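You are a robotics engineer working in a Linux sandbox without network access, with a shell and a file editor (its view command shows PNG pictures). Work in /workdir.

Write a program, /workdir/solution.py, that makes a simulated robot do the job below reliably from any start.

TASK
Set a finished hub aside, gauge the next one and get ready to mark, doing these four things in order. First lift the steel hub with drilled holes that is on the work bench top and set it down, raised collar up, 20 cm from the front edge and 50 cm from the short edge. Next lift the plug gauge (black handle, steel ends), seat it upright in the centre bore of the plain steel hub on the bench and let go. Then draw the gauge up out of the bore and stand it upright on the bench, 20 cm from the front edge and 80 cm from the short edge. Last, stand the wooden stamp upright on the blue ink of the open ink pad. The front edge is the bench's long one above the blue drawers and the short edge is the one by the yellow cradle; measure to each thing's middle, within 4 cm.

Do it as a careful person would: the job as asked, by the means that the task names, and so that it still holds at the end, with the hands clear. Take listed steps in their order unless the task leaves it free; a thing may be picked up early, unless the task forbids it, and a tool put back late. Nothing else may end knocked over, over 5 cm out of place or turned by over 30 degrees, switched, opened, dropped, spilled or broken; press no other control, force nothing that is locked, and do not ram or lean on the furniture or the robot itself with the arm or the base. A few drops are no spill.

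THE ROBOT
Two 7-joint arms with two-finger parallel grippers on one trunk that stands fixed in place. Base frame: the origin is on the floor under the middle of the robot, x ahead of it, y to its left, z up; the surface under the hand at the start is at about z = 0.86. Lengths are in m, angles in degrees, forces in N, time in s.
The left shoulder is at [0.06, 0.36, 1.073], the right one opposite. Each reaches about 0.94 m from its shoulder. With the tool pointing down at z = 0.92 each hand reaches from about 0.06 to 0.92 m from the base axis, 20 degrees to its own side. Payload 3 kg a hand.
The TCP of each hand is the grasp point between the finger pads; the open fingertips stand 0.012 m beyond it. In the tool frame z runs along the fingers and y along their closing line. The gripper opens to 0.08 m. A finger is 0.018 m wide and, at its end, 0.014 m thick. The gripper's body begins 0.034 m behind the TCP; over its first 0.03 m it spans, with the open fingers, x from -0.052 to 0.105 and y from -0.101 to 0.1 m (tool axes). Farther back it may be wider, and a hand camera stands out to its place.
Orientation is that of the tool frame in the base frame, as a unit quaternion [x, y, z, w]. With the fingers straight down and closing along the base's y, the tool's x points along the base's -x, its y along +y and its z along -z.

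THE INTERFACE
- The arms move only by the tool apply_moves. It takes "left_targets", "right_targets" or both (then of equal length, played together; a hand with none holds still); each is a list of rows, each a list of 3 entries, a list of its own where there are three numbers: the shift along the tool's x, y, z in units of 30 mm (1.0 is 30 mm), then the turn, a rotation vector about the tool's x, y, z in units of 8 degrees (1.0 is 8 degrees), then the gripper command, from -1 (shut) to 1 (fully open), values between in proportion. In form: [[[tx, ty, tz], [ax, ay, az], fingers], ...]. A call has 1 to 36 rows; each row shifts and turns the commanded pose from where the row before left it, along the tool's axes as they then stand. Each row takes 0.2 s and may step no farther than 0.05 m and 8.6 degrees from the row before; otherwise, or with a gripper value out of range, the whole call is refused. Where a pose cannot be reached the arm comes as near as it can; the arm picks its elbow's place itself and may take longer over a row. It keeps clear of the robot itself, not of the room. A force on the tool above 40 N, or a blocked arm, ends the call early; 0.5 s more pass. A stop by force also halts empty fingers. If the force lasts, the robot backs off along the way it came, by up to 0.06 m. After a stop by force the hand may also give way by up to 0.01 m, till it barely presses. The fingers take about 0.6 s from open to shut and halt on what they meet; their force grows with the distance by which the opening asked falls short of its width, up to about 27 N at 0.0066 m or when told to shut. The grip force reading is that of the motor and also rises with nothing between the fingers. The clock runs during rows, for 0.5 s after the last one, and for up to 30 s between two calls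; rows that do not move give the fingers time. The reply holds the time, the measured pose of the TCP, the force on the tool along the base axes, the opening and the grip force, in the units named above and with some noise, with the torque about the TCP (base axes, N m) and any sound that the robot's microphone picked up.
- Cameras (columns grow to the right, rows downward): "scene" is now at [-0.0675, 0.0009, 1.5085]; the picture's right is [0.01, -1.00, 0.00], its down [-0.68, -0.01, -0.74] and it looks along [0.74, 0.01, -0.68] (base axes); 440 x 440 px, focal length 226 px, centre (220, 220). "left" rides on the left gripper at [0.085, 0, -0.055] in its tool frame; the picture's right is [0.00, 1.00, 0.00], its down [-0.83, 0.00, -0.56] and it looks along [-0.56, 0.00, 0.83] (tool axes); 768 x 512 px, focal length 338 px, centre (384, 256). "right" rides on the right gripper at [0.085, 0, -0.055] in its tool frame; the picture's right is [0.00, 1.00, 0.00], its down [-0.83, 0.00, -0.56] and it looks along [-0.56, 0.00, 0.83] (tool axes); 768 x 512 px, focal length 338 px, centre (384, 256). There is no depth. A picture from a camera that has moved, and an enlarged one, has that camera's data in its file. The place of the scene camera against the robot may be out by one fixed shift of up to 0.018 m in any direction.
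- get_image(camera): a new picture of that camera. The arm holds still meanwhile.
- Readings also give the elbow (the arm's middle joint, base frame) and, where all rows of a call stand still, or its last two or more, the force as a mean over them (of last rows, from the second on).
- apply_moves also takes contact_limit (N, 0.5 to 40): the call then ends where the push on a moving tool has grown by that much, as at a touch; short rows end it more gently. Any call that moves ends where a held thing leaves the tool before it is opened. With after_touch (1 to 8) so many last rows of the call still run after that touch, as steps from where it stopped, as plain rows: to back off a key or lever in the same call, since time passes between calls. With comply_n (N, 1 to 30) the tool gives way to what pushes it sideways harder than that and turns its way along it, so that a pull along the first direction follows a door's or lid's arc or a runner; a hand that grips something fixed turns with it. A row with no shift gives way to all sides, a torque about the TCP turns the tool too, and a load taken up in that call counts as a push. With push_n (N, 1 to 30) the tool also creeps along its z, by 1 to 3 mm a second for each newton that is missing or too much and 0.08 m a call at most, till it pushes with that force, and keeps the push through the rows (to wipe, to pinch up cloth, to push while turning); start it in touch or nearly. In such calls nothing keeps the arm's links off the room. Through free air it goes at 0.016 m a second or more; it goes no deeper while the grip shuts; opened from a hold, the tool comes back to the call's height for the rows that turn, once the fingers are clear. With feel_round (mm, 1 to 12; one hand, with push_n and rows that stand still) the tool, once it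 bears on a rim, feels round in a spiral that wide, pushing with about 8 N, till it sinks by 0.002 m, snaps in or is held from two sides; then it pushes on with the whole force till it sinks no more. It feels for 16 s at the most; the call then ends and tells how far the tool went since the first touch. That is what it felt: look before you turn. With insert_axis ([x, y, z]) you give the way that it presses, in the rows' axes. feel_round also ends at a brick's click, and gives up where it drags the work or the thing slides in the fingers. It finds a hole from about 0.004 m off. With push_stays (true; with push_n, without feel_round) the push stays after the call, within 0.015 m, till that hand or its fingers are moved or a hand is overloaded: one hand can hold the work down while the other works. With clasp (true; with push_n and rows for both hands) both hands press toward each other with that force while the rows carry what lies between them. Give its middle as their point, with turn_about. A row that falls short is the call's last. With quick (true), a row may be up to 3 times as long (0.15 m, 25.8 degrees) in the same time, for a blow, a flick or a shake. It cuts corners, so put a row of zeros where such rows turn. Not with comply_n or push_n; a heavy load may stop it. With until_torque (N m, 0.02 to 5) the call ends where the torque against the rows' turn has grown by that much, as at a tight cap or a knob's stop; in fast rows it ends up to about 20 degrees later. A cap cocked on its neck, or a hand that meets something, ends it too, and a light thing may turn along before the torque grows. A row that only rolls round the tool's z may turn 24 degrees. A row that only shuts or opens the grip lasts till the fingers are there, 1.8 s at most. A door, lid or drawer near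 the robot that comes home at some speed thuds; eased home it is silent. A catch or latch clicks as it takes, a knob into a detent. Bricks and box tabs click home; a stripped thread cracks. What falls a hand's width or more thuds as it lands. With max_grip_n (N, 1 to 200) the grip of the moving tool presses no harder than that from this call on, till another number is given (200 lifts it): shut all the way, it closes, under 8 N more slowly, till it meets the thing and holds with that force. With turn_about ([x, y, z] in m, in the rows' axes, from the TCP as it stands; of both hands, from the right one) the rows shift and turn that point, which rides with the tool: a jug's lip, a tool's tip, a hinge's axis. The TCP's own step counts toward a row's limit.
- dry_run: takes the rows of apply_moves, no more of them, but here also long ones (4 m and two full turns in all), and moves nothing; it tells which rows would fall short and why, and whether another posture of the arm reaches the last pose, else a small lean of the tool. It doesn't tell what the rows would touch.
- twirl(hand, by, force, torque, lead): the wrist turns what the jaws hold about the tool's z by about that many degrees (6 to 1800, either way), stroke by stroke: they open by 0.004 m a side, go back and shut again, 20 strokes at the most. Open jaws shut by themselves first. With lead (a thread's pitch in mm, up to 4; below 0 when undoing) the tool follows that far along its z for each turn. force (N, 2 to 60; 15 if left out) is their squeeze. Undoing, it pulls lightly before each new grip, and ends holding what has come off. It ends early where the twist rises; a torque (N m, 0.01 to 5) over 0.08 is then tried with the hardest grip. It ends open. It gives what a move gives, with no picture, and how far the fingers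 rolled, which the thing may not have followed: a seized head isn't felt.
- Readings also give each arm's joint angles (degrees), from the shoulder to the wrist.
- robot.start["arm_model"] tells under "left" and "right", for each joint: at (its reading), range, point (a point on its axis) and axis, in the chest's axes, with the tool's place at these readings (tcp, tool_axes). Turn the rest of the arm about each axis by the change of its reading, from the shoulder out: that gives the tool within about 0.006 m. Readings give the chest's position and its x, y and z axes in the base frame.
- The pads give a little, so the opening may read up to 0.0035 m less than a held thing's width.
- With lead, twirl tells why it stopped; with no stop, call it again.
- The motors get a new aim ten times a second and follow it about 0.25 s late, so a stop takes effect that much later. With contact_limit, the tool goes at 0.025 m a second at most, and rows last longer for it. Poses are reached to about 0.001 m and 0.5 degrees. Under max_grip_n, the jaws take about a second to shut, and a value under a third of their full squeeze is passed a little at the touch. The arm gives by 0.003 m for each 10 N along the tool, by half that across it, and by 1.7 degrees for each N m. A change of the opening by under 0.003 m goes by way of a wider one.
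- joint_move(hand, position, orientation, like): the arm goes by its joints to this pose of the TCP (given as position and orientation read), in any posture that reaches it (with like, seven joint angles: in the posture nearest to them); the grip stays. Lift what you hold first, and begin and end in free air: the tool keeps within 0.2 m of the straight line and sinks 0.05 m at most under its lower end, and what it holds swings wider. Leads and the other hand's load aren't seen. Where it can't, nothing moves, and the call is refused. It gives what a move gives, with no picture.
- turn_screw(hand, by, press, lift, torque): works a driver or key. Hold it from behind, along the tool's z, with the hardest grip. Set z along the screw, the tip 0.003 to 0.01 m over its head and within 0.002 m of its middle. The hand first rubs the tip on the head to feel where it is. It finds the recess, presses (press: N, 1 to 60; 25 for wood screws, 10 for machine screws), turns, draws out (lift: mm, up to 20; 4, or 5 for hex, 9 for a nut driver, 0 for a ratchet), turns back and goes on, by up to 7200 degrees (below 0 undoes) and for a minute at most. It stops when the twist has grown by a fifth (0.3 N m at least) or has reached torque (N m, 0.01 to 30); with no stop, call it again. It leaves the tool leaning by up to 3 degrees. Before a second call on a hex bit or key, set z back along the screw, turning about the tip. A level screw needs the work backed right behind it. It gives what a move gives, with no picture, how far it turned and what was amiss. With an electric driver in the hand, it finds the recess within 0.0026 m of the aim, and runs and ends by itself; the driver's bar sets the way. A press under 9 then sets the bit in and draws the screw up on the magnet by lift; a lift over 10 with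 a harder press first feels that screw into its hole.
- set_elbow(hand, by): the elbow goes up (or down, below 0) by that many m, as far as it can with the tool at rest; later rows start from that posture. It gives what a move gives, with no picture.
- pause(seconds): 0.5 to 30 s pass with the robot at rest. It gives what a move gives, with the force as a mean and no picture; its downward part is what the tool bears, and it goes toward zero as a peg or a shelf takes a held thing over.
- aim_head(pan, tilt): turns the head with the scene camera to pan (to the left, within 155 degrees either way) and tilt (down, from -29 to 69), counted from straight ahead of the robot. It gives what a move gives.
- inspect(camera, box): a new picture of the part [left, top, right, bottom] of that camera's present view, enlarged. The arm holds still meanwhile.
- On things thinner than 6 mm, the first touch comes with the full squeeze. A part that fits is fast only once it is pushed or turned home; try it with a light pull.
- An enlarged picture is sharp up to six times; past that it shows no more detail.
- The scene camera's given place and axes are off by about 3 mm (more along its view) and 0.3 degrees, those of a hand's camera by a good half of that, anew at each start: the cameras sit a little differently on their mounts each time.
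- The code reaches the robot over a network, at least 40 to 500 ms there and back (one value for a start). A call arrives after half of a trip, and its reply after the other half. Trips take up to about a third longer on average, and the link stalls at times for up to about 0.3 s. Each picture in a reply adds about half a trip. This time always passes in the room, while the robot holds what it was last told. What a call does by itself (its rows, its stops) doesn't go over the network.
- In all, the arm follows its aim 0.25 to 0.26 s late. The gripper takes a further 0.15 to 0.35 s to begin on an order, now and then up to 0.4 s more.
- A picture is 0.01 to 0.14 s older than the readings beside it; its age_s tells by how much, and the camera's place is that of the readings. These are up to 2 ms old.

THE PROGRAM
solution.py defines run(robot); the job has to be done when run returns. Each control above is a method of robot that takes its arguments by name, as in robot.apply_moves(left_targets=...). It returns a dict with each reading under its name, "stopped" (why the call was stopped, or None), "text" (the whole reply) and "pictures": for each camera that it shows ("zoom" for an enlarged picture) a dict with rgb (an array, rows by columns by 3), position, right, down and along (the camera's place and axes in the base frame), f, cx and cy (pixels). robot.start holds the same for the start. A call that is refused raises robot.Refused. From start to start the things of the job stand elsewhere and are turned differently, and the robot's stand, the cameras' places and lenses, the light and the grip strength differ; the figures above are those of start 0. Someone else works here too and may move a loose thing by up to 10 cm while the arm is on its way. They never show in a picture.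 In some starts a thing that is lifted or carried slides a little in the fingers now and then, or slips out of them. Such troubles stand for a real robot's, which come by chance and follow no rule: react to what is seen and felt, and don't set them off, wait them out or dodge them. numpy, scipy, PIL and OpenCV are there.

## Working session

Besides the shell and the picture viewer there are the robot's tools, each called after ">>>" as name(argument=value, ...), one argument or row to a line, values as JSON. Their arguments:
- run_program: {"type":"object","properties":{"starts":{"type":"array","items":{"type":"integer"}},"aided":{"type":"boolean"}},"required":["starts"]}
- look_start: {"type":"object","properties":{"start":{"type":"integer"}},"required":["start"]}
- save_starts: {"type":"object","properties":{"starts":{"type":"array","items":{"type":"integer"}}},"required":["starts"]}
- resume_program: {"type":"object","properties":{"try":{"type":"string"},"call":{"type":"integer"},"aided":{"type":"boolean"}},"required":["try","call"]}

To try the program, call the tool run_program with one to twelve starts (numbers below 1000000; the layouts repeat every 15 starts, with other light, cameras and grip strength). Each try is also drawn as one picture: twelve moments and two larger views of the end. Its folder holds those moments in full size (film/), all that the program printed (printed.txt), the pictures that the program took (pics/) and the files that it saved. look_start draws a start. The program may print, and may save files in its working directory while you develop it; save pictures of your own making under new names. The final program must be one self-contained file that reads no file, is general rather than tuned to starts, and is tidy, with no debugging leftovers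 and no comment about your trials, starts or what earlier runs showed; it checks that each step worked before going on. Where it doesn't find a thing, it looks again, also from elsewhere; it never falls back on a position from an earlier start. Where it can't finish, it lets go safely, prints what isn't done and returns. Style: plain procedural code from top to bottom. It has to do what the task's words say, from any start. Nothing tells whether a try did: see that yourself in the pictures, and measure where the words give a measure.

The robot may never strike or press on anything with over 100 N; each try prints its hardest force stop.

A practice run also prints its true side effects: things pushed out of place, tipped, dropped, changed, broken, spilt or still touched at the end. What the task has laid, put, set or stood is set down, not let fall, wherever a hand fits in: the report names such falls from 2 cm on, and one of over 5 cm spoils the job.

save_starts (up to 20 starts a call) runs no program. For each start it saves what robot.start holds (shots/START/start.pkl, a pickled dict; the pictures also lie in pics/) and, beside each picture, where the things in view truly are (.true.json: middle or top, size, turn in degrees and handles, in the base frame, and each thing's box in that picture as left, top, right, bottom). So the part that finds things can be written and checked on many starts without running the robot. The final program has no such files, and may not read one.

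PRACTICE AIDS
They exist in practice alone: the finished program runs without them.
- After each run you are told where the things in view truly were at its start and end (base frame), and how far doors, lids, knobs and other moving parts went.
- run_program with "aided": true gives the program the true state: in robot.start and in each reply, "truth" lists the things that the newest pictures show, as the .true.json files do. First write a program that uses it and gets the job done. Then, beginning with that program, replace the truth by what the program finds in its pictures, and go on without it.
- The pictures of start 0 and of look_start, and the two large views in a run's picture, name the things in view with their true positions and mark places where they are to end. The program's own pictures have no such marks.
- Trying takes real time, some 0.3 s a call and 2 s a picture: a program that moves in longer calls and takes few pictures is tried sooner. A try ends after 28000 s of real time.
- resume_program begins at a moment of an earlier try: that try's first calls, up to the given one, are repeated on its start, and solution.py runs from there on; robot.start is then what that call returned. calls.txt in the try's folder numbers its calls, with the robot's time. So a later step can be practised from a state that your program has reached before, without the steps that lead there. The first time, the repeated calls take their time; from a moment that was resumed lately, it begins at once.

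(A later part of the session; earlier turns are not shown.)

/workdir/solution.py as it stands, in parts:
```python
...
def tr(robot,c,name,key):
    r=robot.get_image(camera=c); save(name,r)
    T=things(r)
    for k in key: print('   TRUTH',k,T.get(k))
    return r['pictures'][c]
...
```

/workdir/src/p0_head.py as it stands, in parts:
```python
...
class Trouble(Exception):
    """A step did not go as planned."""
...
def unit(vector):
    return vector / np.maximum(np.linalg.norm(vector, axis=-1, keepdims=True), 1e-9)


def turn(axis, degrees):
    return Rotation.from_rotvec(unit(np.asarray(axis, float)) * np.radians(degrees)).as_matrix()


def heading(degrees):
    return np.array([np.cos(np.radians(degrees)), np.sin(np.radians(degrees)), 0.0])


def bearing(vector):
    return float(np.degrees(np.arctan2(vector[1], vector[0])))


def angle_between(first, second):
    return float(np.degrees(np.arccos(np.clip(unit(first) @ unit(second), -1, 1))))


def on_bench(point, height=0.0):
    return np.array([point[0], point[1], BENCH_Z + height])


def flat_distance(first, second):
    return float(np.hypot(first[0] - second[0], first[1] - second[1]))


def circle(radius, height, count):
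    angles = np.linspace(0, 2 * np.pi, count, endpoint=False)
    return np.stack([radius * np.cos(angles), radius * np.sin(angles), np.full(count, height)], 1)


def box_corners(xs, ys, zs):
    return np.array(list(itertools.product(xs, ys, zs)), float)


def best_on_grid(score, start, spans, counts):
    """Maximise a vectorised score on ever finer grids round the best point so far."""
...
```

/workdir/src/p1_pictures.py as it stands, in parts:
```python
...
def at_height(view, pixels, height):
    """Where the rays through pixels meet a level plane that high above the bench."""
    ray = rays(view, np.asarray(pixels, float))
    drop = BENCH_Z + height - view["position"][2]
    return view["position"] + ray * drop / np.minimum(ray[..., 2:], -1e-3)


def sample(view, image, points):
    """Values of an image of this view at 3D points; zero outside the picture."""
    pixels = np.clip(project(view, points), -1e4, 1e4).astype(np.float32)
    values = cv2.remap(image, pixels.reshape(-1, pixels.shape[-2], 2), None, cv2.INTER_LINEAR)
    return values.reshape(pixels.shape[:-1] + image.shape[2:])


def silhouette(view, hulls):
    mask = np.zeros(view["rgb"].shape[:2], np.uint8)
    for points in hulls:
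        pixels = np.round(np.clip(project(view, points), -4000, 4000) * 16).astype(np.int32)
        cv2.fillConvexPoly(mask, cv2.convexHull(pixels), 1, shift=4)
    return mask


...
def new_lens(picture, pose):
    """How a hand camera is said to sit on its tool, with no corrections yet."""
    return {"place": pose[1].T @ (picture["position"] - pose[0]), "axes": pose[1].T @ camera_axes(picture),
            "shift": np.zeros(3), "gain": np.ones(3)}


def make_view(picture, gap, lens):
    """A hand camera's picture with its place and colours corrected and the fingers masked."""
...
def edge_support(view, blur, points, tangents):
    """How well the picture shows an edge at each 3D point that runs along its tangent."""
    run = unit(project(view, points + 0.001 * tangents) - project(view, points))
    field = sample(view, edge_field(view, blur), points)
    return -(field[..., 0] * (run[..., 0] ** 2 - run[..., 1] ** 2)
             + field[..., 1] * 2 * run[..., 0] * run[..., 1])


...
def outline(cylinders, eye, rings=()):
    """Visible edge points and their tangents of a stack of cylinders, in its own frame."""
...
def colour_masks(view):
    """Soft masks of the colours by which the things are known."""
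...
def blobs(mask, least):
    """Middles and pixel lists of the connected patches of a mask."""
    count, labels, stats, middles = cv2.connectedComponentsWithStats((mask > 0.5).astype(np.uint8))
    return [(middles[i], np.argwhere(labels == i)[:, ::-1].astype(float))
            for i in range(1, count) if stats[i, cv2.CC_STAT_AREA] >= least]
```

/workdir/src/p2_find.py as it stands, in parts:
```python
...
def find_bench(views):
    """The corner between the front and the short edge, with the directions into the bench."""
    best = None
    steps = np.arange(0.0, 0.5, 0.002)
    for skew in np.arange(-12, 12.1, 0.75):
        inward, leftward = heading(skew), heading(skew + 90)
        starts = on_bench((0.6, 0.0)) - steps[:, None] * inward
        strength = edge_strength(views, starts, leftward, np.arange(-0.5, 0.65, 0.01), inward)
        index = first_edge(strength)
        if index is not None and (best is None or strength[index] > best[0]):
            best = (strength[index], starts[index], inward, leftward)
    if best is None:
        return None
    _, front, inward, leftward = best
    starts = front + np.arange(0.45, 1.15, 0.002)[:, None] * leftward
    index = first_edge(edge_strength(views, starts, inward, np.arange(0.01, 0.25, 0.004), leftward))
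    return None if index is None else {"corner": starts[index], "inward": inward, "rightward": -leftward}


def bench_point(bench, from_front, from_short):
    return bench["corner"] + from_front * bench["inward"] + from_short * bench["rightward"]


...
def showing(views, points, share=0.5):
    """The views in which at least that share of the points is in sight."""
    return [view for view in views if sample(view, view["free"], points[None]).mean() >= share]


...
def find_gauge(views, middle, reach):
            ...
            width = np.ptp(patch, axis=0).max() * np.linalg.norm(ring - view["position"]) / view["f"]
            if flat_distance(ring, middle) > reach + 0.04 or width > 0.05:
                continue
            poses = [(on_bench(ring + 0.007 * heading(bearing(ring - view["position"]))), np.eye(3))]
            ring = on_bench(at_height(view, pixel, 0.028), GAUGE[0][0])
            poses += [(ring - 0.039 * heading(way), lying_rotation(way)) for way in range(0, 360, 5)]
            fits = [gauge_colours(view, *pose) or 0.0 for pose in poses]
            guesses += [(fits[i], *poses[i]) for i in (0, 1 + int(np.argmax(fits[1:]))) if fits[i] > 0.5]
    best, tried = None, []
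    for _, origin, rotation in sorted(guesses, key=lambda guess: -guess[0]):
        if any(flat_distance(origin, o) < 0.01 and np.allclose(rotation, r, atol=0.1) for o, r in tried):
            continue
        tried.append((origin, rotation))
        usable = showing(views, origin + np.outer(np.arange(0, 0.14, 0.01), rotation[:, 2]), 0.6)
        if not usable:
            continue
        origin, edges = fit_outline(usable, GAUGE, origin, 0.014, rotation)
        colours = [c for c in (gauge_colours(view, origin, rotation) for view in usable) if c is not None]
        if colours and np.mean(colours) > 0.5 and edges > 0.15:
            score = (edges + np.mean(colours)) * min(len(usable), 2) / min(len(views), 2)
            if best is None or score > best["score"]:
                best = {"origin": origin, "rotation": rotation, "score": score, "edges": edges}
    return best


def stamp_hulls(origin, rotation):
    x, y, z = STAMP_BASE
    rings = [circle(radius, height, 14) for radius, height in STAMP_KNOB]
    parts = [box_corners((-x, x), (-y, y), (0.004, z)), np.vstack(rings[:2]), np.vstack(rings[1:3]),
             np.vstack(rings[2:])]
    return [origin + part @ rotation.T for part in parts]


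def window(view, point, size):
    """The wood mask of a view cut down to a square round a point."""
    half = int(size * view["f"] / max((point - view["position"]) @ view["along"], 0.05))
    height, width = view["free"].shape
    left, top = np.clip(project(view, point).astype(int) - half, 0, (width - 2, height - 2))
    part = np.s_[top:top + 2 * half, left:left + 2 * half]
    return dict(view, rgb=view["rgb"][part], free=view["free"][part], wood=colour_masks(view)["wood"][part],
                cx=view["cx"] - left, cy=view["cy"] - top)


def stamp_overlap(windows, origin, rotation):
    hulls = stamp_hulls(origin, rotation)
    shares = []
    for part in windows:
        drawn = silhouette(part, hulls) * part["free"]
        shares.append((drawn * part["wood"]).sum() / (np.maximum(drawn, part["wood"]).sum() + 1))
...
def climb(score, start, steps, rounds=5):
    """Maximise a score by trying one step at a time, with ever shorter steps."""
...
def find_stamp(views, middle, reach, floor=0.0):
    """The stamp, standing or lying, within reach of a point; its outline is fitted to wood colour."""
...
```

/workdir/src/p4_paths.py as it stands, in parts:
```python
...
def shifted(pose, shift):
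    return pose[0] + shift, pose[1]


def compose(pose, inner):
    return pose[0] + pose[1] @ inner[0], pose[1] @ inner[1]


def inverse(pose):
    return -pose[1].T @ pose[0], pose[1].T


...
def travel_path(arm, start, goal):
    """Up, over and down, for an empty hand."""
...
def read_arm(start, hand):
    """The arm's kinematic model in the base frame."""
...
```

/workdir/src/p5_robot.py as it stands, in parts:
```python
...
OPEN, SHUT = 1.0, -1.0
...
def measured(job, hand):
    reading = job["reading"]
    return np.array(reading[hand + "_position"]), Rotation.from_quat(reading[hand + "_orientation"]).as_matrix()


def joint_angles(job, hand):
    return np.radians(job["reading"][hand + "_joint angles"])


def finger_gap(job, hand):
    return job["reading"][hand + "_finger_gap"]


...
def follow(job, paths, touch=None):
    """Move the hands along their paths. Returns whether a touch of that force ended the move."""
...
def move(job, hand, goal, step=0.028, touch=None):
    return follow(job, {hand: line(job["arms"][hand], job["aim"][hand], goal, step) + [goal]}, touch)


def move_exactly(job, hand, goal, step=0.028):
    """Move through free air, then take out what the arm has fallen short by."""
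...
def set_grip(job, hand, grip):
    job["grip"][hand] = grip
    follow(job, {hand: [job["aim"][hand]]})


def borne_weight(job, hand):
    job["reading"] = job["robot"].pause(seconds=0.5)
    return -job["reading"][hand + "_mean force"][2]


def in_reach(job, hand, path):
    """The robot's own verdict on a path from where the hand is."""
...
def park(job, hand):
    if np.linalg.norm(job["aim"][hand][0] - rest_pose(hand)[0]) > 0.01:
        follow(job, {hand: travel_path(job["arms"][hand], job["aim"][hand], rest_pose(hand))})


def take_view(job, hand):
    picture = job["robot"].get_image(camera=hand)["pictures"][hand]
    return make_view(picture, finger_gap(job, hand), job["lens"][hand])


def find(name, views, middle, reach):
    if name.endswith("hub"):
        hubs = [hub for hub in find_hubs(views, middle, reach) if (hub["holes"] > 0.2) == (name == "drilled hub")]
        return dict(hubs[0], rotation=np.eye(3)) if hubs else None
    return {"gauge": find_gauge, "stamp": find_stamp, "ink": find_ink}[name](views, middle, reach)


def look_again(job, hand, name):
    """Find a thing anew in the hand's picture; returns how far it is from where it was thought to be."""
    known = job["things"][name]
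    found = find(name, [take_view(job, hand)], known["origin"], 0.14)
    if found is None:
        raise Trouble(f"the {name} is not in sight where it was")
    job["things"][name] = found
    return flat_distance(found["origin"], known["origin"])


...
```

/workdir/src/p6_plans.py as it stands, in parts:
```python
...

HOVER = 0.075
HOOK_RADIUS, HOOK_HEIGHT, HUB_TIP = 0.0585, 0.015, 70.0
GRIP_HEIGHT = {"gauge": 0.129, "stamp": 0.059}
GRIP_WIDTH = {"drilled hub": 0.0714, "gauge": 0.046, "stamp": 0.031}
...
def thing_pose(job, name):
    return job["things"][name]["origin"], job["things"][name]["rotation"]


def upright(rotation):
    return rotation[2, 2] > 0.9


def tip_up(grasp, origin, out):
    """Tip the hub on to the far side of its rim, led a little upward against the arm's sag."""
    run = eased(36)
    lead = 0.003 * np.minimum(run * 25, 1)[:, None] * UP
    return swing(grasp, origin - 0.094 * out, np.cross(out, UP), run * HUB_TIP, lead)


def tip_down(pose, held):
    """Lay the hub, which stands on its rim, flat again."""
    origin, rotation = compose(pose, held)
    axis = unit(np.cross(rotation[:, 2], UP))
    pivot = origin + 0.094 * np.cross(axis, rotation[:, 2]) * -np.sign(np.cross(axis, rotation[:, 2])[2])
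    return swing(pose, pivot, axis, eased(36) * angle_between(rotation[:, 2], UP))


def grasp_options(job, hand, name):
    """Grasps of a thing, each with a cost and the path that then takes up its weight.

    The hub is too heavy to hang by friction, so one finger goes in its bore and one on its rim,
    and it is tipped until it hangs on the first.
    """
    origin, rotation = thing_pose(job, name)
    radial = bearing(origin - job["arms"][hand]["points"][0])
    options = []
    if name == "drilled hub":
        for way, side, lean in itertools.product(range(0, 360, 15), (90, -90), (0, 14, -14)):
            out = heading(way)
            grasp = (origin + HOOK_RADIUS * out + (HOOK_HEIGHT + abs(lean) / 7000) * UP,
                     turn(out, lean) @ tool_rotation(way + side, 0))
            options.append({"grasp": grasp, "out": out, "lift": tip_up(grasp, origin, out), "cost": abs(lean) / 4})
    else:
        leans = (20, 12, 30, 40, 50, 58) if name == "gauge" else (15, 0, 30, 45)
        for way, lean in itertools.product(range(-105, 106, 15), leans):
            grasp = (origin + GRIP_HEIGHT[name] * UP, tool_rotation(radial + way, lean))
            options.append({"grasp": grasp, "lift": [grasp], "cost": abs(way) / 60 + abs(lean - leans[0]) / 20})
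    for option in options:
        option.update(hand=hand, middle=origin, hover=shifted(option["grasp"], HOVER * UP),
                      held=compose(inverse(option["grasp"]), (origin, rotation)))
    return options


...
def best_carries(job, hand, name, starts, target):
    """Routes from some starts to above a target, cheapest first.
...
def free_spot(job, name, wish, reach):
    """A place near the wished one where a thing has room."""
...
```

```bash
cd /workdir; python - <<'E'
s=open('src/p6_plans.py').read()
s=s.replace('HOVER = 0.075\n','')
s=s.replace('''"lift": tip_up(grasp, origin, out), "cost": abs(lean) / 4})''','''"hover": shifted(grasp, 0.09 * UP), "out": out,
                            "lift": tip_up(grasp, origin, out), "cost": abs(lean) / 4})''').replace('options.append({"grasp": grasp, "out": out, "hover"','options.append({"grasp": grasp, "hover"')
s=s.replace('''            options.append({"grasp": grasp, "lift": [grasp], "cost": abs(way) / 60 + abs(lean - leans[0]) / 20})''','''            hover = shifted(grasp, -(0.075 + lean / 650) * grasp[1][:, 2])
            options.append({"grasp": grasp, "hover": hover, "lift": [grasp],
                            "cost": abs(way) / 60 + abs(lean - leans[0]) / 12})''')
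s=s.replace('''middle=origin, hover=shifted(option["grasp"], HOVER * UP),
                      held=''','middle=origin, held=')
open('src/p6_plans.py','w').write(s)

s=open('src/p2_find.py').read()
old=s[s.index('    best = None\n    for view in views:\n        for _, patch in blobs(colour_masks(view)["blue"]'):]
new='''    best, tried = None, []
    for view in views:
        for _, patch in blobs(colour_masks(view)["blue"], 150):
            centre, size, _ = cv2.minAreaRect(at_height(view, patch, INK_HEIGHT)[:, :2].astype(np.float32))
            if (flat_distance(centre, middle) > reach + 0.03 or not 0.035 < max(size) < 0.125
                    or any(flat_distance(centre, other) < 0.015 for other in tried)):
                continue
            tried.append(centre)
            usable = showing(views, on_bench(centre, INK_HEIGHT) + circle(0.04, 0.0, 12), 0.7) or [view]
            fields = [(2 * colour_masks(other)["blue"] - 1) * other["free"] for other in usable]

            def score(grid):
                turns = Rotation.from_euler("z", grid[:, 2:], degrees=True).as_matrix().transpose(0, 2, 1)
                places = np.column_stack([grid[:, :2], np.full(len(grid), BENCH_Z + INK_HEIGHT)])[:, None]
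                return np.mean([side * sample(other, field, places + probe @ turns).mean(1)
                                for other, field in zip(usable, fields)
                                for side, probe in zip((1, 1, -1, -1), probes)], 0)

            grid = box_corners(*(np.arange(-0.036, 0.037, 0.006) + c for c in centre), np.arange(0, 180, 10))
            x, value = best_on_grid(score, grid[np.argmax(score(grid))], (0.006, 0.006, 8), (5, 5, 5, 5))
            if value > 0.35 and (best is None or value > best["score"]):
                best = {"origin": on_bench(x, INK_HEIGHT), "rotation": turn(UP, x[2]), "score": value}
    return best


def gauge_hulls(origin, rotation, grow=0.0):
    return [origin + np.vstack([circle(radius + grow, height, 16) for height in (bottom - grow, top + grow)])
            @ rotation.T for radius, bottom, top in GAUGE]


def fit_held_gauge(view, origin, rotation):
    """The pose of the gauge between the fingers, where it may have slid down or swung."""
    axis, closing = rotation[:, 2], view["pose"][1][:, 1]
    ahead, length = unit(np.cross(closing, axis)), 0.13
    top = origin + length * axis

    def poses(grid):
        """Each row holds the shifts of the plug and the top ahead, the slide and the shift aside."""
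        turns = Rotation.from_rotvec(np.outer(np.arcsin((grid[:, 1] - grid[:, 0]) / length), np.cross(axis, ahead)))
        return (top + grid[:, 1:] @ np.array([ahead, axis, closing]) + turns.apply(origin - top),
                turns.as_matrix() @ rotation)

    def scorer(near, blur):
        eye = near[1].T @ (view["position"] - near[0])
        points, tangents = outline(GAUGE, eye, [(0.011, 0.036), (0.011, 0.042), (0.011, 0.112)])
        facing = np.array([0.011 * heading(bearing(eye) + side) for side in (-50, -25, 0, 25, 50)])
        rings = [(cv2.GaussianBlur(colour_masks(view)[colour], (0, 0), blur), facing + height * UP)
                 for colour, height in (("green", 0.0395), ("red", 0.115))]

        def score(grid):
            origins, rotations = poses(grid)
            origins, rotations = origins[:, None], rotations.transpose(0, 2, 1)
            colours = sum(sample(view, mask, origins + ring @ rotations).mean(1) for mask, ring in rings)
            edges = edge_support(view, blur, origins + points @ rotations, tangents @ rotations).mean(1)
            return edges + 0.06 * blur * colours
        return score

    grid = box_corners(np.arange(-0.036, 0.037, 0.002), np.arange(-0.009, 0.01, 0.003),
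                       np.arange(-0.02, 0.007, 0.002), (0.0,))
    best = grid[np.argmax(scorer((origin, rotation), 3.0)(grid))]
    for blur, span in ((2.0, 0.003), (1.0, 0.0012)):
        near = [part[0] for part in poses(best[None])]
        best, value = best_on_grid(scorer(near, blur), best, [span] * 4, (7, 5))
    return tuple(part[0] for part in poses(best[None])), value


def fit_held_stamp(view, origin, rotation):
    """The pose of the stamp between the fingers, where it may have slid or turned."""
    tcp, axes = view["pose"]
    windows = [window(view, origin + 0.035 * rotation[:, 2], 0.08)]

    def pose(x):
        swung = turn(axes[:, 1], x[0]) @ turn(rotation[:, 2], x[1])
        return tcp + swung @ (origin - tcp) + axes @ x[2:], swung @ rotation

    def score(x):
        return stamp_overlap(windows, *pose(x)) - 0.001 * np.abs(x[:2]).sum()

    start = max(([tilt, 0, 0, 0, 0] for tilt in range(-40, 41, 8)), key=lambda x: score(np.array(x, float)))
    x, value = climb(score, start, (4, 6, 0.002, 0.001, 0.002), 4)
    return pose(x), value

'''
s=s.replace(old,new)
open('src/p2_find.py','w').write(s)

s=open('src/p5_robot.py').read()
s=s.replace('''def look_again(job, hand, name):
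    """Find a thing anew in the hand's picture; returns how far it is from where it was thought to be."""
    known = job["things"][name]
    found = find(name, [take_view(job, hand)], known["origin"], 0.14)
''','''def find_again(job, name, view):
    """Find a thing anew in a view; returns how far it is from where it was thought to be."""
    known = job["things"][name]
    found = find(name, [view], known["origin"], 0.14)
''')
open('src/p5_robot.py','w').write(s)
E
cat > src/p7_steps.py <<'E'

# ---------------------------------------------------------------- handling

def go_to(job, hand, pose):
    """Bring an empty hand to a pose, with the other one out of the way."""
    park(job, HANDS[1 - HANDS.index(hand)])
    follow(job, {hand: travel_path(job["arms"][hand], job["aim"][hand], pose) + [pose]})


def check_grip(job, hand, name):
    if abs(finger_gap(job, hand) - GRIP_WIDTH[name]) > 0.007:
        raise Trouble(f"the {name} is not between the fingers")


def pick_up(job, name, target_of):
    """Go to a thing, look at it again from close by and grip it. Returns the plan that was used."""
    for _ in range(5):
        if not upright(job["things"][name]["rotation"]):
            raise Trouble(f"the {name} is lying")
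        plan = plan_transfer(job, name, target_of(job))
        if plan is None:
            raise Trouble(f"no clear way to move the {name}")
        hand = plan["hand"]
        go_to(job, hand, plan["hover"])
        if not in_place(job, name, take_view(job, hand), plan):
            continue
        grasp = shifted(plan["grasp"], job["things"][name]["origin"] - plan["middle"])
        move_exactly(job, hand, shifted(grasp, 0.45 * (plan["hover"][0] - plan["grasp"][0])), 0.015)
        if in_place(job, name, take_view(job, hand), plan):
            break
        move(job, hand, plan["hover"])
    else:
        raise Trouble(f"the {name} does not stay in place")
    grasp = shifted(plan["grasp"], job["things"][name]["origin"] - plan["middle"])
    move_exactly(job, hand, shifted(grasp, 0.42 * (plan["hover"][0] - plan["grasp"][0])))
    if move(job, hand, grasp, 0.006, touch=8):
        raise Trouble(f"the fingers met something on their way to the {name}")
    job["held"] = {"hand": hand, "name": name, "pose": compose(inverse(grasp), thing_pose(job, name))}
    set_grip(job, hand, SHUT)
    check_grip(job, hand, name)
    return plan


def in_place(job, name, view, plan):
    find_again(job, name, view)
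    origin, rotation = thing_pose(job, name)
    return flat_distance(origin, plan["middle"]) < 0.015 and upright(rotation)


def carry(job, middle, target):
    """Take the held thing, whose middle is given, to just above a target."""
    hand, name = job["held"]["hand"], job["held"]["name"]
    start = {"pose": job["aim"][hand], "angles": joint_angles(job, hand), "held": job["held"]["pose"],
             "middle": middle, "cost": 0.0}
    for route in best_carries(job, hand, name, [start], target)[:8]:
        if in_reach(job, hand, route["carry"] + route["ending"]):
            follow(job, {hand: route["carry"] + route["carry"][-1:]})
            check_grip(job, hand, name)
            return
    raise Trouble(f"no clear way to carry the {name}")


def held_pose(job):
    return compose(job["aim"][job["held"]["hand"]], job["held"]["pose"])


def look_at_held(job):
    """Measure how the gauge or the stamp sits in the fingers; gives the view with it masked."""
    hand, name = job["held"]["hand"], job["held"]["name"]
    view = take_view(job, hand)
    fit, hulls = (fit_held_gauge, gauge_hulls) if name == "gauge" else (fit_held_stamp, stamp_hulls)
    pose, score = fit(view, *compose(view["pose"], job["held"]["pose"]))
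    if score < 0.25:
        raise Trouble(f"the {name} is not seen in the fingers")
    job["held"]["pose"] = compose(inverse(view["pose"]), pose)
    covered = cv2.dilate(silhouette(view, hulls(*pose)), np.ones((9, 9)))
    view = make_view(view["picture"], view["gap"], job["lens"][hand])
    view["free"] *= 1 - covered
    return view


def standing_at(job, place, spin=0.0):
    """The tool's pose in which the held thing stands upright at a place."""
    rotation = held_pose(job)[1]
    level = turn(UP, spin) @ turn(np.cross(rotation[:, 2], UP), angle_between(rotation[:, 2], UP)) @ rotation
    return compose((place, level), inverse(job["held"]["pose"]))


def lower(job, hand, goal, force):
    """Go down to a pose, and a little beyond, until something bears. Returns the height left."""
    if not move(job, hand, shifted(goal, -0.012 * UP), 0.005, touch=force):
        raise Trouble("nothing bears the held thing")
    return measured(job, hand)[0][2] - goal[0][2]


def let_go(job, hand):
    """Open the fingers and draw the hand back, so that it sees what it has left."""
    job["held"] = None
    set_grip(job, hand, OPEN)
    follow(job, {hand: [job["aim"][hand]] * 2})
    pose = job["aim"][hand]
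    lean = angle_between(pose[1][:, 2], -UP)
    move(job, hand, shifted(pose, 0.02 * UP - (0.07 + lean / 650) * pose[1][:, 2]), 0.01)


def check_standing(job, hand, name, place, tolerance):
    job["things"][name] = {"origin": place, "rotation": np.eye(3)}
    if find_again(job, name, take_view(job, hand)) > tolerance or not upright(job["things"][name]["rotation"]):
        raise Trouble(f"the {name} does not stand where it should")


# ---------------------------------------------------------------- the four steps

def hub_target(job):
    return {"place": free_spot(job, "drilled hub", bench_point(job["bench"], 0.2, 0.5), 0.02),
            "on": [], "above": 0.02}


def lay_hub_down(job, hand):
    """Lower the hanging hub on to its rim and lay it flat."""
    if not move(job, hand, shifted(job["aim"][hand], -0.25 * UP), 0.005, touch=5):
        raise Trouble("the hub's rim did not meet the bench")
    follow(job, {hand: tip_down(job["aim"][hand], job["held"]["pose"])})
    for _ in range(6):
        if borne_weight(job, hand) < 5 or measured(job, hand)[0][2] < BENCH_Z + 0.0135:
            break
        follow(job, {hand: [shifted(job["aim"][hand], -0.002 * UP)]})


def set_hub_aside(job):
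    plan = pick_up(job, "drilled hub", hub_target)
    hand, origin = plan["hand"], job["things"]["drilled hub"]["origin"]
    follow(job, {hand: tip_up(job["aim"][hand], origin, plan["out"])})
    check_grip(job, hand, "drilled hub")
    if borne_weight(job, hand) < 15:
        raise Trouble("the hub does not hang on the hand")
    target = hub_target(job)
    carry(job, origin, target)
    lay_hub_down(job, hand)
    let_go(job, hand)
    check_standing(job, hand, "drilled hub", target["place"], 0.018)


def bore_target(job):
    return {"place": job["things"]["plain hub"]["origin"], "on": ["plain hub"], "above": 0.046}


def bench_target(job, place):
    target = {"place": place, "on": [], "above": 0.016}
    if flat_distance(job["things"]["gauge"]["origin"], job["things"]["plain hub"]["origin"]) < HUB_RADIUS:
        target.update(on=["plain hub"], clear=BENCH_Z + 0.046)
    return target


def stand_gauge(job, wish, reach):
    """Lift the gauge, from the bore or the bench, and stand it on the bench near a wished place."""
    def target_of(job):
        return bench_target(job, free_spot(job, "gauge", wish, reach))

    hand = pick_up(job, "gauge", target_of)["hand"]
    target = target_of(job)
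    if target["on"] and move(job, hand, shifted(job["aim"][hand], 0.04 * UP), 0.005, touch=24):
        raise Trouble("the gauge sticks in the bore")
    carry(job, held_pose(job)[0], target)
    look_at_held(job)
    move(job, hand, standing_at(job, target["place"] + 0.01 * UP), 0.01)
    if lower(job, hand, standing_at(job, target["place"]), 5) > 0.008:
        raise Trouble("the gauge met something above the bench")
    let_go(job, hand)
    check_standing(job, hand, "gauge", target["place"], 0.018)


def gauge_the_hub(job):
    if plan_transfer(job, "gauge", bore_target(job)) is None:
        stand_gauge(job, bench_point(job["bench"], 0.33, 0.82), 0.07)
    hand = pick_up(job, "gauge", bore_target)["hand"]
    nudges = [(0, 0), (0, 0), (0.002, 0), (-0.002, 0), (0, 0.002), (0, -0.002), (0.0035, 0), (-0.0035, 0)]
    while nudges:
        target = bore_target(job)
        if flat_distance(held_pose(job)[0], target["place"]) > 0.02:
            carry(job, held_pose(job)[0], target)
        side = job["aim"][hand][1][:, 1]
        ahead = np.cross(side, UP)
        lean = angle_between(job["aim"][hand][1][:, 2], -UP)
        move(job, hand, standing_at(job, target["place"] + target["above"] * UP + 0.05 * side - lean / 900 * ahead), 0.012)
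        if find_again(job, "plain hub", look_at_held(job)) > 0.03:
            continue
        place = job["things"]["plain hub"]["origin"] + np.array(nudges.pop(0)) @ (ahead, side)
        move_exactly(job, hand, standing_at(job, place + 0.041 * UP), 0.012)
        left = lower(job, hand, standing_at(job, place), 10)
        if 0.003 < left < 0.027:
            left = lower(job, hand, standing_at(job, place), 10)
        print("insert", left)
        if left < 0.006:
            let_go(job, hand)
            check_standing(job, hand, "gauge", place, 0.008)
            return
        move(job, hand, standing_at(job, place + target["above"] * UP), 0.006)
    raise Trouble("the gauge does not go into the bore")


def put_gauge_back(job):
    stand_gauge(job, bench_point(job["bench"], 0.2, 0.8), 0.02)


def ink_target(job):
    origin, rotation = thing_pose(job, "ink")
    return {"place": origin, "on": ["ink"], "above": 0.016, "along": bearing(rotation[:, 0])}


def ink_the_stamp(job):
    hand = pick_up(job, "stamp", ink_target)["hand"]
    for _ in range(4):
        carry(job, held_pose(job)[0], ink_target(job))
        moved = find_again(job, "ink", look_at_held(job))
        target = ink_target(job)
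        askew = (target["along"] - bearing(held_pose(job)[1][:, 0]) + 90) % 180 - 90
        if moved < 0.02 and abs(askew) < 25:
            break
    else:
        raise Trouble("the ink pad does not stay in place")
    move(job, hand, standing_at(job, target["place"] + 0.01 * UP, askew - np.clip(askew, -10, 10)), 0.01)
    if lower(job, hand, standing_at(job, target["place"]), 3) > 0.008:
        raise Trouble("the stamp met something above the ink")
    let_go(job, hand)
    found = find_stamp([take_view(job, hand)], target["place"], 0.1, INK_HEIGHT)
    if not found or not upright(found["rotation"]) or flat_distance(found["origin"], target["place"]) > 0.012:
        raise Trouble("the stamp does not stand on the ink")
    job["things"]["stamp"] = found


def clear_hands(job):
    """Set down whatever is held, open the fingers and take the hands away."""
    held = job["held"]
    for hand in HANDS:
        try:
            if held and held["hand"] == hand and finger_gap(job, hand) > 0.01:
                if held["name"] != "drilled hub":
                    move(job, hand, shifted(job["aim"][hand], -0.2 * UP), 0.005, touch=4)
                elif not upright(held_pose(job)[1]):
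                    lay_hub_down(job, hand)
        except Trouble as trouble:
            print("While setting down:", trouble)
        try:
            if job["grip"][hand] == SHUT or job["aim"][hand][0][2] < BENCH_Z + 0.16:
                let_go(job, hand)
            park(job, hand)
        except Trouble as trouble:
            print("While drawing back:", trouble)


STEPS = [("set the drilled hub aside", set_hub_aside, ["drilled hub"]),
         ("seat the gauge in the plain hub", gauge_the_hub, ["gauge", "plain hub"]),
         ("stand the gauge on the bench", put_gauge_back, ["gauge", "plain hub"]),
         ("stand the stamp on the ink", ink_the_stamp, ["stamp", "ink"])]


def run(robot):
    start = robot.start
    job = {"robot": robot, "reading": start, "held": None, "things": {}, "grip": dict.fromkeys(HANDS, OPEN),
           "arms": {hand: read_arm(start, hand) for hand in HANDS}}
    job["aim"] = {hand: (measured(job, hand)[0], job["arms"][hand]["tool"]) for hand in HANDS}
    job["lens"] = {hand: new_lens(start["pictures"][hand], job["aim"][hand]) for hand in HANDS}
    for number, (label, step, needed) in enumerate(STEPS):
        for attempt in range(5):
            try:
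                if attempt or any(name not in job["things"] for name in needed):
                    survey(job, needed)
                step(job)
                break
            except (Trouble, robot.Refused) as trouble:
                print(f"Trying to {label}: {trouble}")
                clear_hands(job)
        else:
            print("Not done:", "; ".join(label for label, _, _ in STEPS[number:]))
            return
    clear_hands(job)
    print("All four steps are done.")
E
cat > dev/log.py <<'E'


# ================= dev logging (not part of the final program)
import pickle as _pk
_run = run
class _Spy:
    def __init__(self, robot):
        self.r = robot; self.start = robot.start; self.Refused = robot.Refused; self.truth = {}; self.n = 0; self.calls = 0; self.t = 0
        self.see(robot.start, quiet=True)
    def see(self, reply, quiet=False):
        for t in reply.get('truth', []):
            k = t['name'] + ('_top' if 'top' in t else '')
            if k not in ('drilled steel hub', 'plain steel hub', 'bore plug gauge', 'rubber stamp', 'ink pad_top'): continue
            v = (t.get('centre', t.get('top')), t.get('yaw'), t.get('tilt'))
            o = self.truth.get(k)
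            if o and not quiet and (np.linalg.norm(np.subtract(o[0], v[0])) > 0.0015 or abs((o[2] or 0) - (v[2] or 0)) > 1): print('      TRUTH', k, o, '->', v)
            self.truth[k] = v
    def __getattr__(self, name):
        def call(**k):
            reply = getattr(self.r, name)(**k); self.calls += 1
            if name == 'get_image':
                self.n += 1; self.see(reply)
                h = k['camera']
                if _JOB and 'field' in _JOB[0]:
                    _pk.dump(dict(picture=reply['pictures'][h], truth=dict(self.truth), lens=_JOB[0]['lens'][h], gap=finger_gap(_JOB[0], h), held=_JOB[0]['held'], things=_JOB[0]['things']), open(f'v{self.n:02d}.pkl', 'wb'))
            elif name == 'dry_run':
                if 'every row' not in reply['text']: print('      dry:', reply['text'][:230])
            else:
                self.t = reply['t']
                for h in HANDS:
                    if h + '_targets' in k and len([x for x in k if 'targets' in x]) == 1 or name == 'pause' and _JOB[0]['grip'][h] < 0:
                        print(f"   #{self.calls} t={reply['t']} {h[0]} n={len(k.get(h+'_targets',[]))} {k.get('contact_limit','')} {reply[h+'_position']} F{np.round(reply.get(h+'_mean force', reply[h+'_wrist_force']),1)} M{reply[h+'_moment']} gap {reply[h+'_finger_gap']} {reply[h+'_grip_force']} q{np.round(reply[h+'_joint angles']).astype(int)} {(reply['stopped'] or '')[:90]}", [(x, reply[x]) for x in reply if 'sound' in x or 'hear' in x] or '')
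            return reply
        return call
_JOB = []
_TN = {'drilled hub': 'drilled steel hub', 'plain hub': 'plain steel hub', 'gauge': 'bore plug gauge', 'stamp': 'rubber stamp', 'ink': 'ink pad_top'}
_survey = survey
def survey(job, wanted):
    _JOB[:] = [job]
    _survey(job, wanted)
    print('SURVEY', {n: (np.round(t['origin'][:2], 3).tolist(), round(float(t['rotation'][2, 2]), 1), round(t['score'], 2)) for n, t in job['things'].items()}, np.round(job['bench']['corner'], 3))
    _pk.dump({k: v for k, v in job.items() if k not in ('robot',)}, open(f"job{job['robot'].n:02d}.pkl", 'wb'))
_find_again = find_again
def find_again(job, name, view):
    d = _find_again(job, name, view); t = job['things'][name]; tr = job['robot'].truth.get(_TN[name])
    print(f"  SEE v{job['robot'].n:02d} {name} {np.round(t['origin'], 4)} moved {d*1000:.1f} score {t['score']:.2f}", 'err', np.round((t['origin'][:2] - tr[0][:2]) * 1000, 1) if tr else '')
    return d
_look_at_held = look_at_held
def look_at_held(job):
    before = job['held']['pose']; v = _look_at_held(job); after = job['held']['pose']; n = job['held']['name']
    a, b = compose(v['pose'], before), compose(v['pose'], after); tr = job['robot'].truth.get(_TN[n])
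    print(f"  HELD v{job['robot'].n:02d} {n} shift {np.round((b[0]-a[0])*1000,1)} tilt {angle_between(b[1][:,2],UP):.1f}", 'err', np.round((b[0] + b[1][:, 2] * (0.07 if n == 'gauge' else 0.039) - tr[0]) * 1000, 1) if tr else '', tr)
    return v
_plan_transfer = plan_transfer
def plan_transfer(job, name, target):
    p = _plan_transfer(job, name, target)
    print('PLAN', name, p and f"{p['hand']} cost {p['cost']:.1f} lean {angle_between(p['grasp'][1][:,2],-UP):.0f} cam {bearing(p['grasp'][1][:,0]):.0f} out {bearing(p.get('out',UP)):.0f} q{np.round(np.degrees(p['angles'])).astype(int)}")
    return p
def run(robot):
    np.set_printoptions(suppress=True, linewidth=200)
    spy = _Spy(robot); _run(spy); print('END t', spy.t, 'calls', spy.calls, 'pics', spy.n)
E
cat > dev/build.sh <<'E'
#!/bin/bash
cd /workdir; cat src/p*.py > solution.py; [ "$1" = final ] || cat dev/log.py >> solution.py; python -m py_compile solution.py && wc -l solution.py
E
chmod +x dev/build.sh; dev/build.sh
```

```text
1527 solution.py
```

>>> run_program(
  starts=[0],
  aided=true,
)

```text
start 0: the program crashed; ended at 126 s after 58 calls; force stops 0; side effects: plug gauge is still touched; picture: runs/012_start0/film.png
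truly, at the start (base frame, m): drilled steel hub middle [0.75, 0.333, 0.877], turned 69.0 degrees; work bench top [0.69, -0.25, 0.86], turned -90.0 degrees; bore plug gauge middle [0.824, 0.102, 0.93], turned 59.0 degrees; hub bore top [0.653, -0.084, 0.86], turned 131.0 degrees; rubber stamp middle [0.468, -0.107, 0.899], turned 14.0 degrees; ink pad top [0.493, -0.527, 0.874], turned -48.0 degrees; plain steel hub middle [0.653, -0.084, 0.877], turned 171.0 degrees; ink pad middle [0.52, -0.503, 0.868], turned -48.0 degrees; left bench drawer middle [0.441, 0.25, 0.731], slid to 0.0 (shut 0.0, open 0.34); small spray bottle trigger middle [0.911, 0.02, 1.04], turned to -0.0 degrees (shut 0.0, open 20.0)
truly, at the end (base frame, m): work bench top [0.69, -0.25, 0.86], turned -90.0 degrees; bore plug gauge middle [0.635, -0.035, 0.964], turned 59.0 degrees; hub bore top [0.653, -0.084, 0.86], turned 131.0 degrees; rubber stamp middle [0.468, -0.107, 0.899], turned 14.0 degrees; ink pad top [0.493, -0.527, 0.874], turned -48.0 degrees; plain steel hub middle [0.653, -0.084, 0.877], turned 171.0 degrees; small spray bottle trigger middle [0.911, 0.02, 1.04], turned to -0.0 degrees (shut 0.0, open 20.0); small spray bottle middle [0.94, 0.01, 0.972], turned -20.0 degrees; ink pad middle [0.52, -0.503, 0.868], turned -48.0 degrees; wire brush middle [0.94, 0.27, 0.88], turned -87.0 degrees; bolt middle [0.98, -0.26, 0.883], turned -2.0 degrees; feeder index button middle [0.675, -0.645, 0.93], slid to -0.0 (shut 0.0, open 0.004)
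truly, parts that move: left bench drawer slides from 0 (shut) to 340 (open) mm: 0 at the start, 0 to 0 on the way, 0 at the end; small spray bottle trigger turns from 0 (shut) to 20 (open) degrees: -0 at the start, -0 to -0 on the way, -0 at the end; feeder index button slides from 0 (shut) to 4 (open) mm: -0 at the start, -0 to -0 on the way, -0 at the end
F[ 0.   1.1 -0.3] M[0.03, -0.01, 0.02] gap 0.0799 0.2 q[-124  -50  126   75   41   54   -3]  
   #50 t=111.2 l n=2  [0.808, 0.1025, 1.0301] F[ 0.1  0.  -0.1] M[-0.01, 0.03, -0.02] gap 0.0799 0.0 q[-124  -50  126   75   41   54   -3]  
   #51 t=112.3 l n=2  [0.8085, 0.1026, 1.0309] F[1.  0.2 0.2] M[-0.03, -0.03, 0.03] gap 0.0799 0.0 q[-125  -50  126   75   41   54   -2]  
   #52 t=113.1 l n=1  [0.8085, 0.1025, 1.031] F[-0.1 -0.  -0.2] M[-0.02, -0.02, 0.0] gap 0.0799 0.1 q[-125  -50  126   75   41   54   -2]  
   #53 t=116.0 l n=9 8 [0.8235, 0.1022, 0.9882] F[-0.4  0.3 -0.2] M[0.01, 0.0, 0.01] gap 0.0799 0.0 q[-128  -55  129   72   43   52   -3]  
   #54 t=118.2 l n=1  [0.8237, 0.1019, 0.9882] F[ 0.3 -0.3 -0.1] M[0.01, -0.03, -0.02] gap 0.0462 26.8 q[-128  -55  128   72   43   52   -3]  
   #56 t=123.2 l n=20  [0.6537, -0.084, 1.0339] F[-0.7  0.6 -8.3] M[0.03, -0.01, 0.03] gap 0.0462 27.2 q[-96 -45 120  88  34  51  17]  
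   #57 t=125.5 l n=6  [0.6343, -0.0325, 1.0361] F[-0.1  0.  -2.4] M[-0.05, 0.0, 0.03] gap 0.0462 27.6 q[-89 -38 115 102  33  46  13]  
      TRUTH bore plug gauge ([0.824, 0.102, 0.93], 59.0, 0) -> ([0.635, -0.035, 0.963], 59.0, 3)
Traceback (most recent call last):
  File "solution.py", line 1527, in run
    spy = _Spy(robot); _run(spy); print('END t', spy.t, 'calls', spy.calls, 'pics', spy.n)
                       ~~~~^^^^^
  File "solution.py", line 1457, in run
    step(job)
    ~~~~^^^^^
  File "solution.py", line 1374, in gauge_the_hub
    if find_again(job, "plain hub", look_at_held(job)) > 0.03:
                                    ~~~~~~~~~~~~^^^^^
  File "solution.py", line 1516, in look_at_held
    before = job['held']['pose']; v = _look_at_held(job); after = job['held']['pose']; n = job['held']['name']
                                      ~~~~~~~~~~~~~^^^^^
  File "solution.py", line 1260, in look_at_held
    pose, score = fit(view, *compose(view["pose"], job["held"]["pose"]))
                  ~~~^^^^^^^^^^^^^^^^^^^^^^^^^^^^^^^^^^^^^^^^^^^^^^^^^^^
  File "solution.py", line 597, in fit_held_gauge
    grid = box_corners(np.arange(-0.036, 0.037, 0.002), np.arange(-0.009, 0.01, 0.003),
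TypeError: box_corners() takes 3 positional arguments but 4 were given
```

```bash
cd /workdir; wc -l src/*; sed -n '1,62p' runs/012_start0/printed.txt | cut -c1-200
```

```text
   82 src/p0_head.py
  180 src/p1_pictures.py
  359 src/p2_find.py
   80 src/p3_map.py
  200 src/p4_paths.py
  155 src/p5_robot.py
  132 src/p6_plans.py
  278 src/p7_steps.py
 1466 total
SURVEY {'drilled hub': ([0.75, 0.333], 1.0, 0.35), 'plain hub': ([0.653, -0.084], 1.0, 0.43), 'gauge': ([0.827, 0.102], 1.0, np.float64(1.38)), 'stamp': ([0.47, -0.108], 1.0, 0.96), 'ink': ([0.492, -0
PLAN drilled hub left cost 0.1 lean 0 cam -165 out -75 q[-48  37  38  98  54  66 -31]
   #14 t=41.6 r n=16  [0.3796, -0.5605, 1.2508] F[-0.9  0.4  0.6] M[-0.01, -0.04, 0.0] gap 0.0798 0.0 q[  0 -35 -23 123 -13  90 -19]  
   #15 t=46.6 l n=22  [0.7652, 0.2755, 0.964] F[ 0.  -0.2  0.3] M[0.0, -0.01, 0.01] gap 0.0801 0.0 q[ 2 35  6 85 -4 61 24]  
  SEE v09 drilled hub [0.7504 0.3329 0.86  ] moved 0.4 score 0.39 err [ 0.4 -0.1]
   #17 t=48.7 l n=5  [0.766, 0.2753, 0.916] F[ 0.5 -0.1  0.1] M[0.04, 0.03, 0.05] gap 0.0801 0.2 q[ 3 38  5 86 -4 56 24]  
   #18 t=49.7 l n=2  [0.766, 0.2753, 0.9162] F[-0.  -0.1  0.1] M[0.02, 0.0, 0.02] gap 0.0801 0.0 q[ 3 38  5 86 -4 56 24]  
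   #19 t=50.8 l n=2  [0.7653, 0.277, 0.9149] F[-0.9  0.   0.2] M[-0.01, 0.03, 0.03] gap 0.0801 0.1 q[ 2 38  5 87 -4 56 24]  
   #20 t=51.7 l n=1  [0.7653, 0.2771, 0.9149] F[-0.9  0.4  0.8] M[0.01, -0.02, 0.01] gap 0.0801 0.1 q[ 2 38  6 87 -4 55 24]  
  SEE v10 drilled hub [0.7506 0.3333 0.86  ] moved 0.5 score 0.27 err [0.6 0.3]
   #22 t=53.1 l n=2  [0.7654, 0.2767, 0.9125] F[ 0.2  0.  -0.1] M[0.0, -0.02, -0.01] gap 0.0801 0.1 q[ 2 38  6 87 -4 55 24]  
   #23 t=54.1 l n=2  [0.7654, 0.2768, 0.9126] F[ 0.3 -0.1  0.2] M[0.02, 0.02, 0.02] gap 0.0801 0.1 q[ 2 38  6 87 -4 55 24]  
   #24 t=54.9 l n=1  [0.7654, 0.2768, 0.9126] F[ 0.1  0.  -0.1] M[-0.02, -0.03, 0.0] gap 0.0801 0.1 q[ 2 38  6 87 -4 55 24]  
   #25 t=57.5 l n=8 8 [0.7655, 0.2771, 0.8745] F[ 0.2  0.4 -0.6] M[-0.02, -0.02, 0.02] gap 0.0801 0.0 q[ 2 41  5 87 -4 51 24]  
   #26 t=59.3 l n=1  [0.7657, 0.277, 0.8749] F[-0.4 -0.1  0.4] M[-0.11, 0.0, 0.26] gap 0.0728 26.6 q[ 2 42  5 87 -4 52 24]  
   #27 t=67.1 l n=36  [0.7369, 0.3887, 1.0082] F[ -0.5  -2.  -22.7] M[-0.38, -0.04, 0.01] gap 0.0727 27.0 q[-46  37  36  97  56  68 -31]  
   #28 t=68.2 l n=0  [0.7366, 0.3886, 1.0082] F[ -0.2  -1.2 -23.6] M[-0.34, -0.15, -0.01] gap 0.0727 27.3 q[-46  37  36  97  56  68 -32]  
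   #30 t=73.3 l n=19  [0.4586, 0.3761, 1.0317] F[ -0.3   1.  -29.6] M[-0.39, -0.18, -0.02] gap 0.0726 27.0 q[-64 -12  33 148  70  90 -52]  
   #31 t=76.3 l n=36 5 [0.4572, 0.3755, 1.0077] F[  0.8  -0.8 -28.3] M[-0.41, -0.12, 0.02] gap 0.0726 26.7 q[-63  -8  34 149  69  87 -54] stopped in row 12 (left hand): the force on the tool changed b
   #32 t=84.2 l n=36  [0.486, 0.265, 0.8781] F[-3.5  2.4 -9.4] M[0.22, 0.08, 0.14] gap 0.0726 26.7 q[-83 -20 100 147  37  35   2]  
   #33 t=85.3 l n=0  [0.486, 0.265, 0.8781] F[ -3.8   2.2 -10.6] M[-0.02, -0.21, 0.12] gap 0.0726 27.6 q[-83 -20 100 147  37  35   2]  
   #34 t=86.1 l n=1  [0.4861, 0.265, 0.8781] F[-6.7  0.9 -3.7] M[-0.27, -0.18, 0.02] gap 0.0726 27.0 q[-83 -20 100 147  37  35   2]  
   #35 t=87.2 l n=0  [0.4861, 0.265, 0.8781] F[-6.7  0.2 -3.6] M[0.18, 0.07, 0.26] gap 0.0726 26.8 q[-83 -20 100 147  37  35   2]  
   #36 t=89.2 l n=1  [0.4855, 0.2647, 0.8783] F[-0.2  0.3 -3.3] M[-0.02, 0.0, -0.03] gap 0.0799 0.1 q[-82 -20 100 148  36  34   2]  
   #37 t=90.2 l n=2  [0.4853, 0.2648, 0.8778] F[ 0.1  0.1 -0.3] M[-0.01, 0.03, -0.02] gap 0.0799 0.1 q[-82 -20 100 148  36  34   2]  
   #38 t=93.0 l n=11  [0.4866, 0.2648, 0.9641] F[-0.6  0.6  0.4] M[0.0, 0.01, 0.0] gap 0.0799 0.0 q[-57 -27  70 145  34  50   2]  
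      TRUTH drilled steel hub ([0.75, 0.333, 0.877], 69.0, 0) -> ([0.471, 0.321, 0.877], 68.0, 0)
  SEE v11 drilled hub [0.4713 0.321  0.86  ] moved 1.2 score 0.39 err [ 0.3 -0. ]
PLAN gauge left cost 0.2 lean 20 cam 176 out 0 q[-130  -53  133   71   39   51   -1]
PLAN gauge left cost 0.2 lean 20 cam 176 out 0 q[-130  -53  133   71   39   51   -1]
   #42 t=103.7 l n=22  [0.7905, 0.1048, 1.0889] F[0.6 0.5 0.4] M[0.0, 0.06, -0.02] gap 0.0799 0.0 q[-121  -45  122   76   38   59   -2]  
  SEE v12 gauge [0.8239 0.1013 0.86  ] moved 2.8 score 1.47 err [-0.1 -0.7]
   #44 t=105.8 l n=5  [0.8068, 0.1034, 1.0341] F[-0.1  0.4  0.1] M[-0.03, 0.0, 0.01] gap 0.0799 0.0 q[-124  -49  126   75   41   55   -3]  
   #45 t=106.9 l n=2  [0.8067, 0.1033, 1.0344] F[ 0.1 -0.1 -0.2] M[-0.02, 0.01, -0.06] gap 0.0799 0.0 q[-124  -49  126   75   41   55   -3]  
   #46 t=107.9 l n=2  [0.8077, 0.1026, 1.0335] F[-0.5 -1.5  0.2] M[0.02, -0.04, -0.01] gap 0.0799 0.0 q[-124  -50  126   75   40   54   -2]  
   #47 t=108.7 l n=1  [0.8077, 0.1026, 1.0335] F[ 0.1 -0.2 -0.1] M[0.02, 0.02, 0.02] gap 0.0799 0.0 q[-124  -50  126   75   40   54   -2]  
  SEE v13 gauge [0.8233 0.1017 0.86  ] moved 0.7 score 1.49 err [-0.7 -0.3]
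   #49 t=110.2 l n=2  [0.8081, 0.1025, 1.03] F[ 0.   1.1 -0.3] M[0.03, -0.01, 0.02] gap 0.0799 0.2 q[-124  -50  126   75   41   54   -3]  
   #50 t=111.2 l n=2  [0.808, 0.1025, 1.0301] F[ 0.1  0.  -0.1] M[-0.01, 0.03, -0.02] gap 0.0799 0.0 q[-124  -50  126   75   41   54   -3]  
   #51 t=112.3 l n=2  [0.8085, 0.1026, 1.0309] F[1.  0.2 0.2] M[-0.03, -0.03, 0.03] gap 0.0799 0.0 q[-125  -50  126   75   41   54   -2]  
   #52 t=113.1 l n=1  [0.8085, 0.1025, 1.031] F[-0.1 -0.  -0.2] M[-0.02, -0.02, 0.0] gap 0.0799 0.1 q[-125  -50  126   75   41   54   -2]  
   #53 t=116.0 l n=9 8 [0.8235, 0.1022, 0.9882] F[-0.4  0.3 -0.2] M[0.01, 0.0, 0.01] gap 0.0799 0.0 q[-128  -55  129   72   43   52   -3]  
   #54 t=118.2 l n=1  [0.8237, 0.1019, 0.9882] F[ 0.3 -0.3 -0.1] M[0.01, -0.03, -0.02] gap 0.0462 26.8 q[-128  -55  128   72   43   52   -3]  
   #56 t=123.2 l n=20  [0.6537, -0.084, 1.0339] F[-0.7  0.6 -8.3] M[0.03, -0.01, 0.03] gap 0.0462 27.2 q[-96 -45 120  88  34  51  17]  
   #57 t=125.5 l n=6  [0.6343, -0.0325, 1.0361] F[-0.1  0.  -2.4] M[-0.05, 0.0, 0.03] gap 0.0462 27.6 q[-89 -38 115 102  33  46  13]  
      TRUTH bore plug gauge ([0.824, 0.102, 0.93], 59.0, 0) -> ([0.635, -0.035, 0.963], 59.0, 3)
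Traceback (most recent call last):
  File "solution.py", line 1527, in run
    spy = _Spy(robot); _run(spy); print('END t', spy.t, 'calls', spy.calls, 'pics', spy.n)
                       ~~~~^^^^^
  File "solution.py", line 1457, in run
    step(job)
    ~~~~^^^^^
  File "solution.py", line 1374, in gauge_the_hub
    if find_again(job, "plain hub", look_at_held(job)) > 0.03:
                                    ~~~~~~~~~~~~^^^^^
  File "solution.py", line 1516, in look_at_held
    before = job['held']['pose']; v = _look_at_held(job); after = job['held']['pose']; n = job['held']['name']
```

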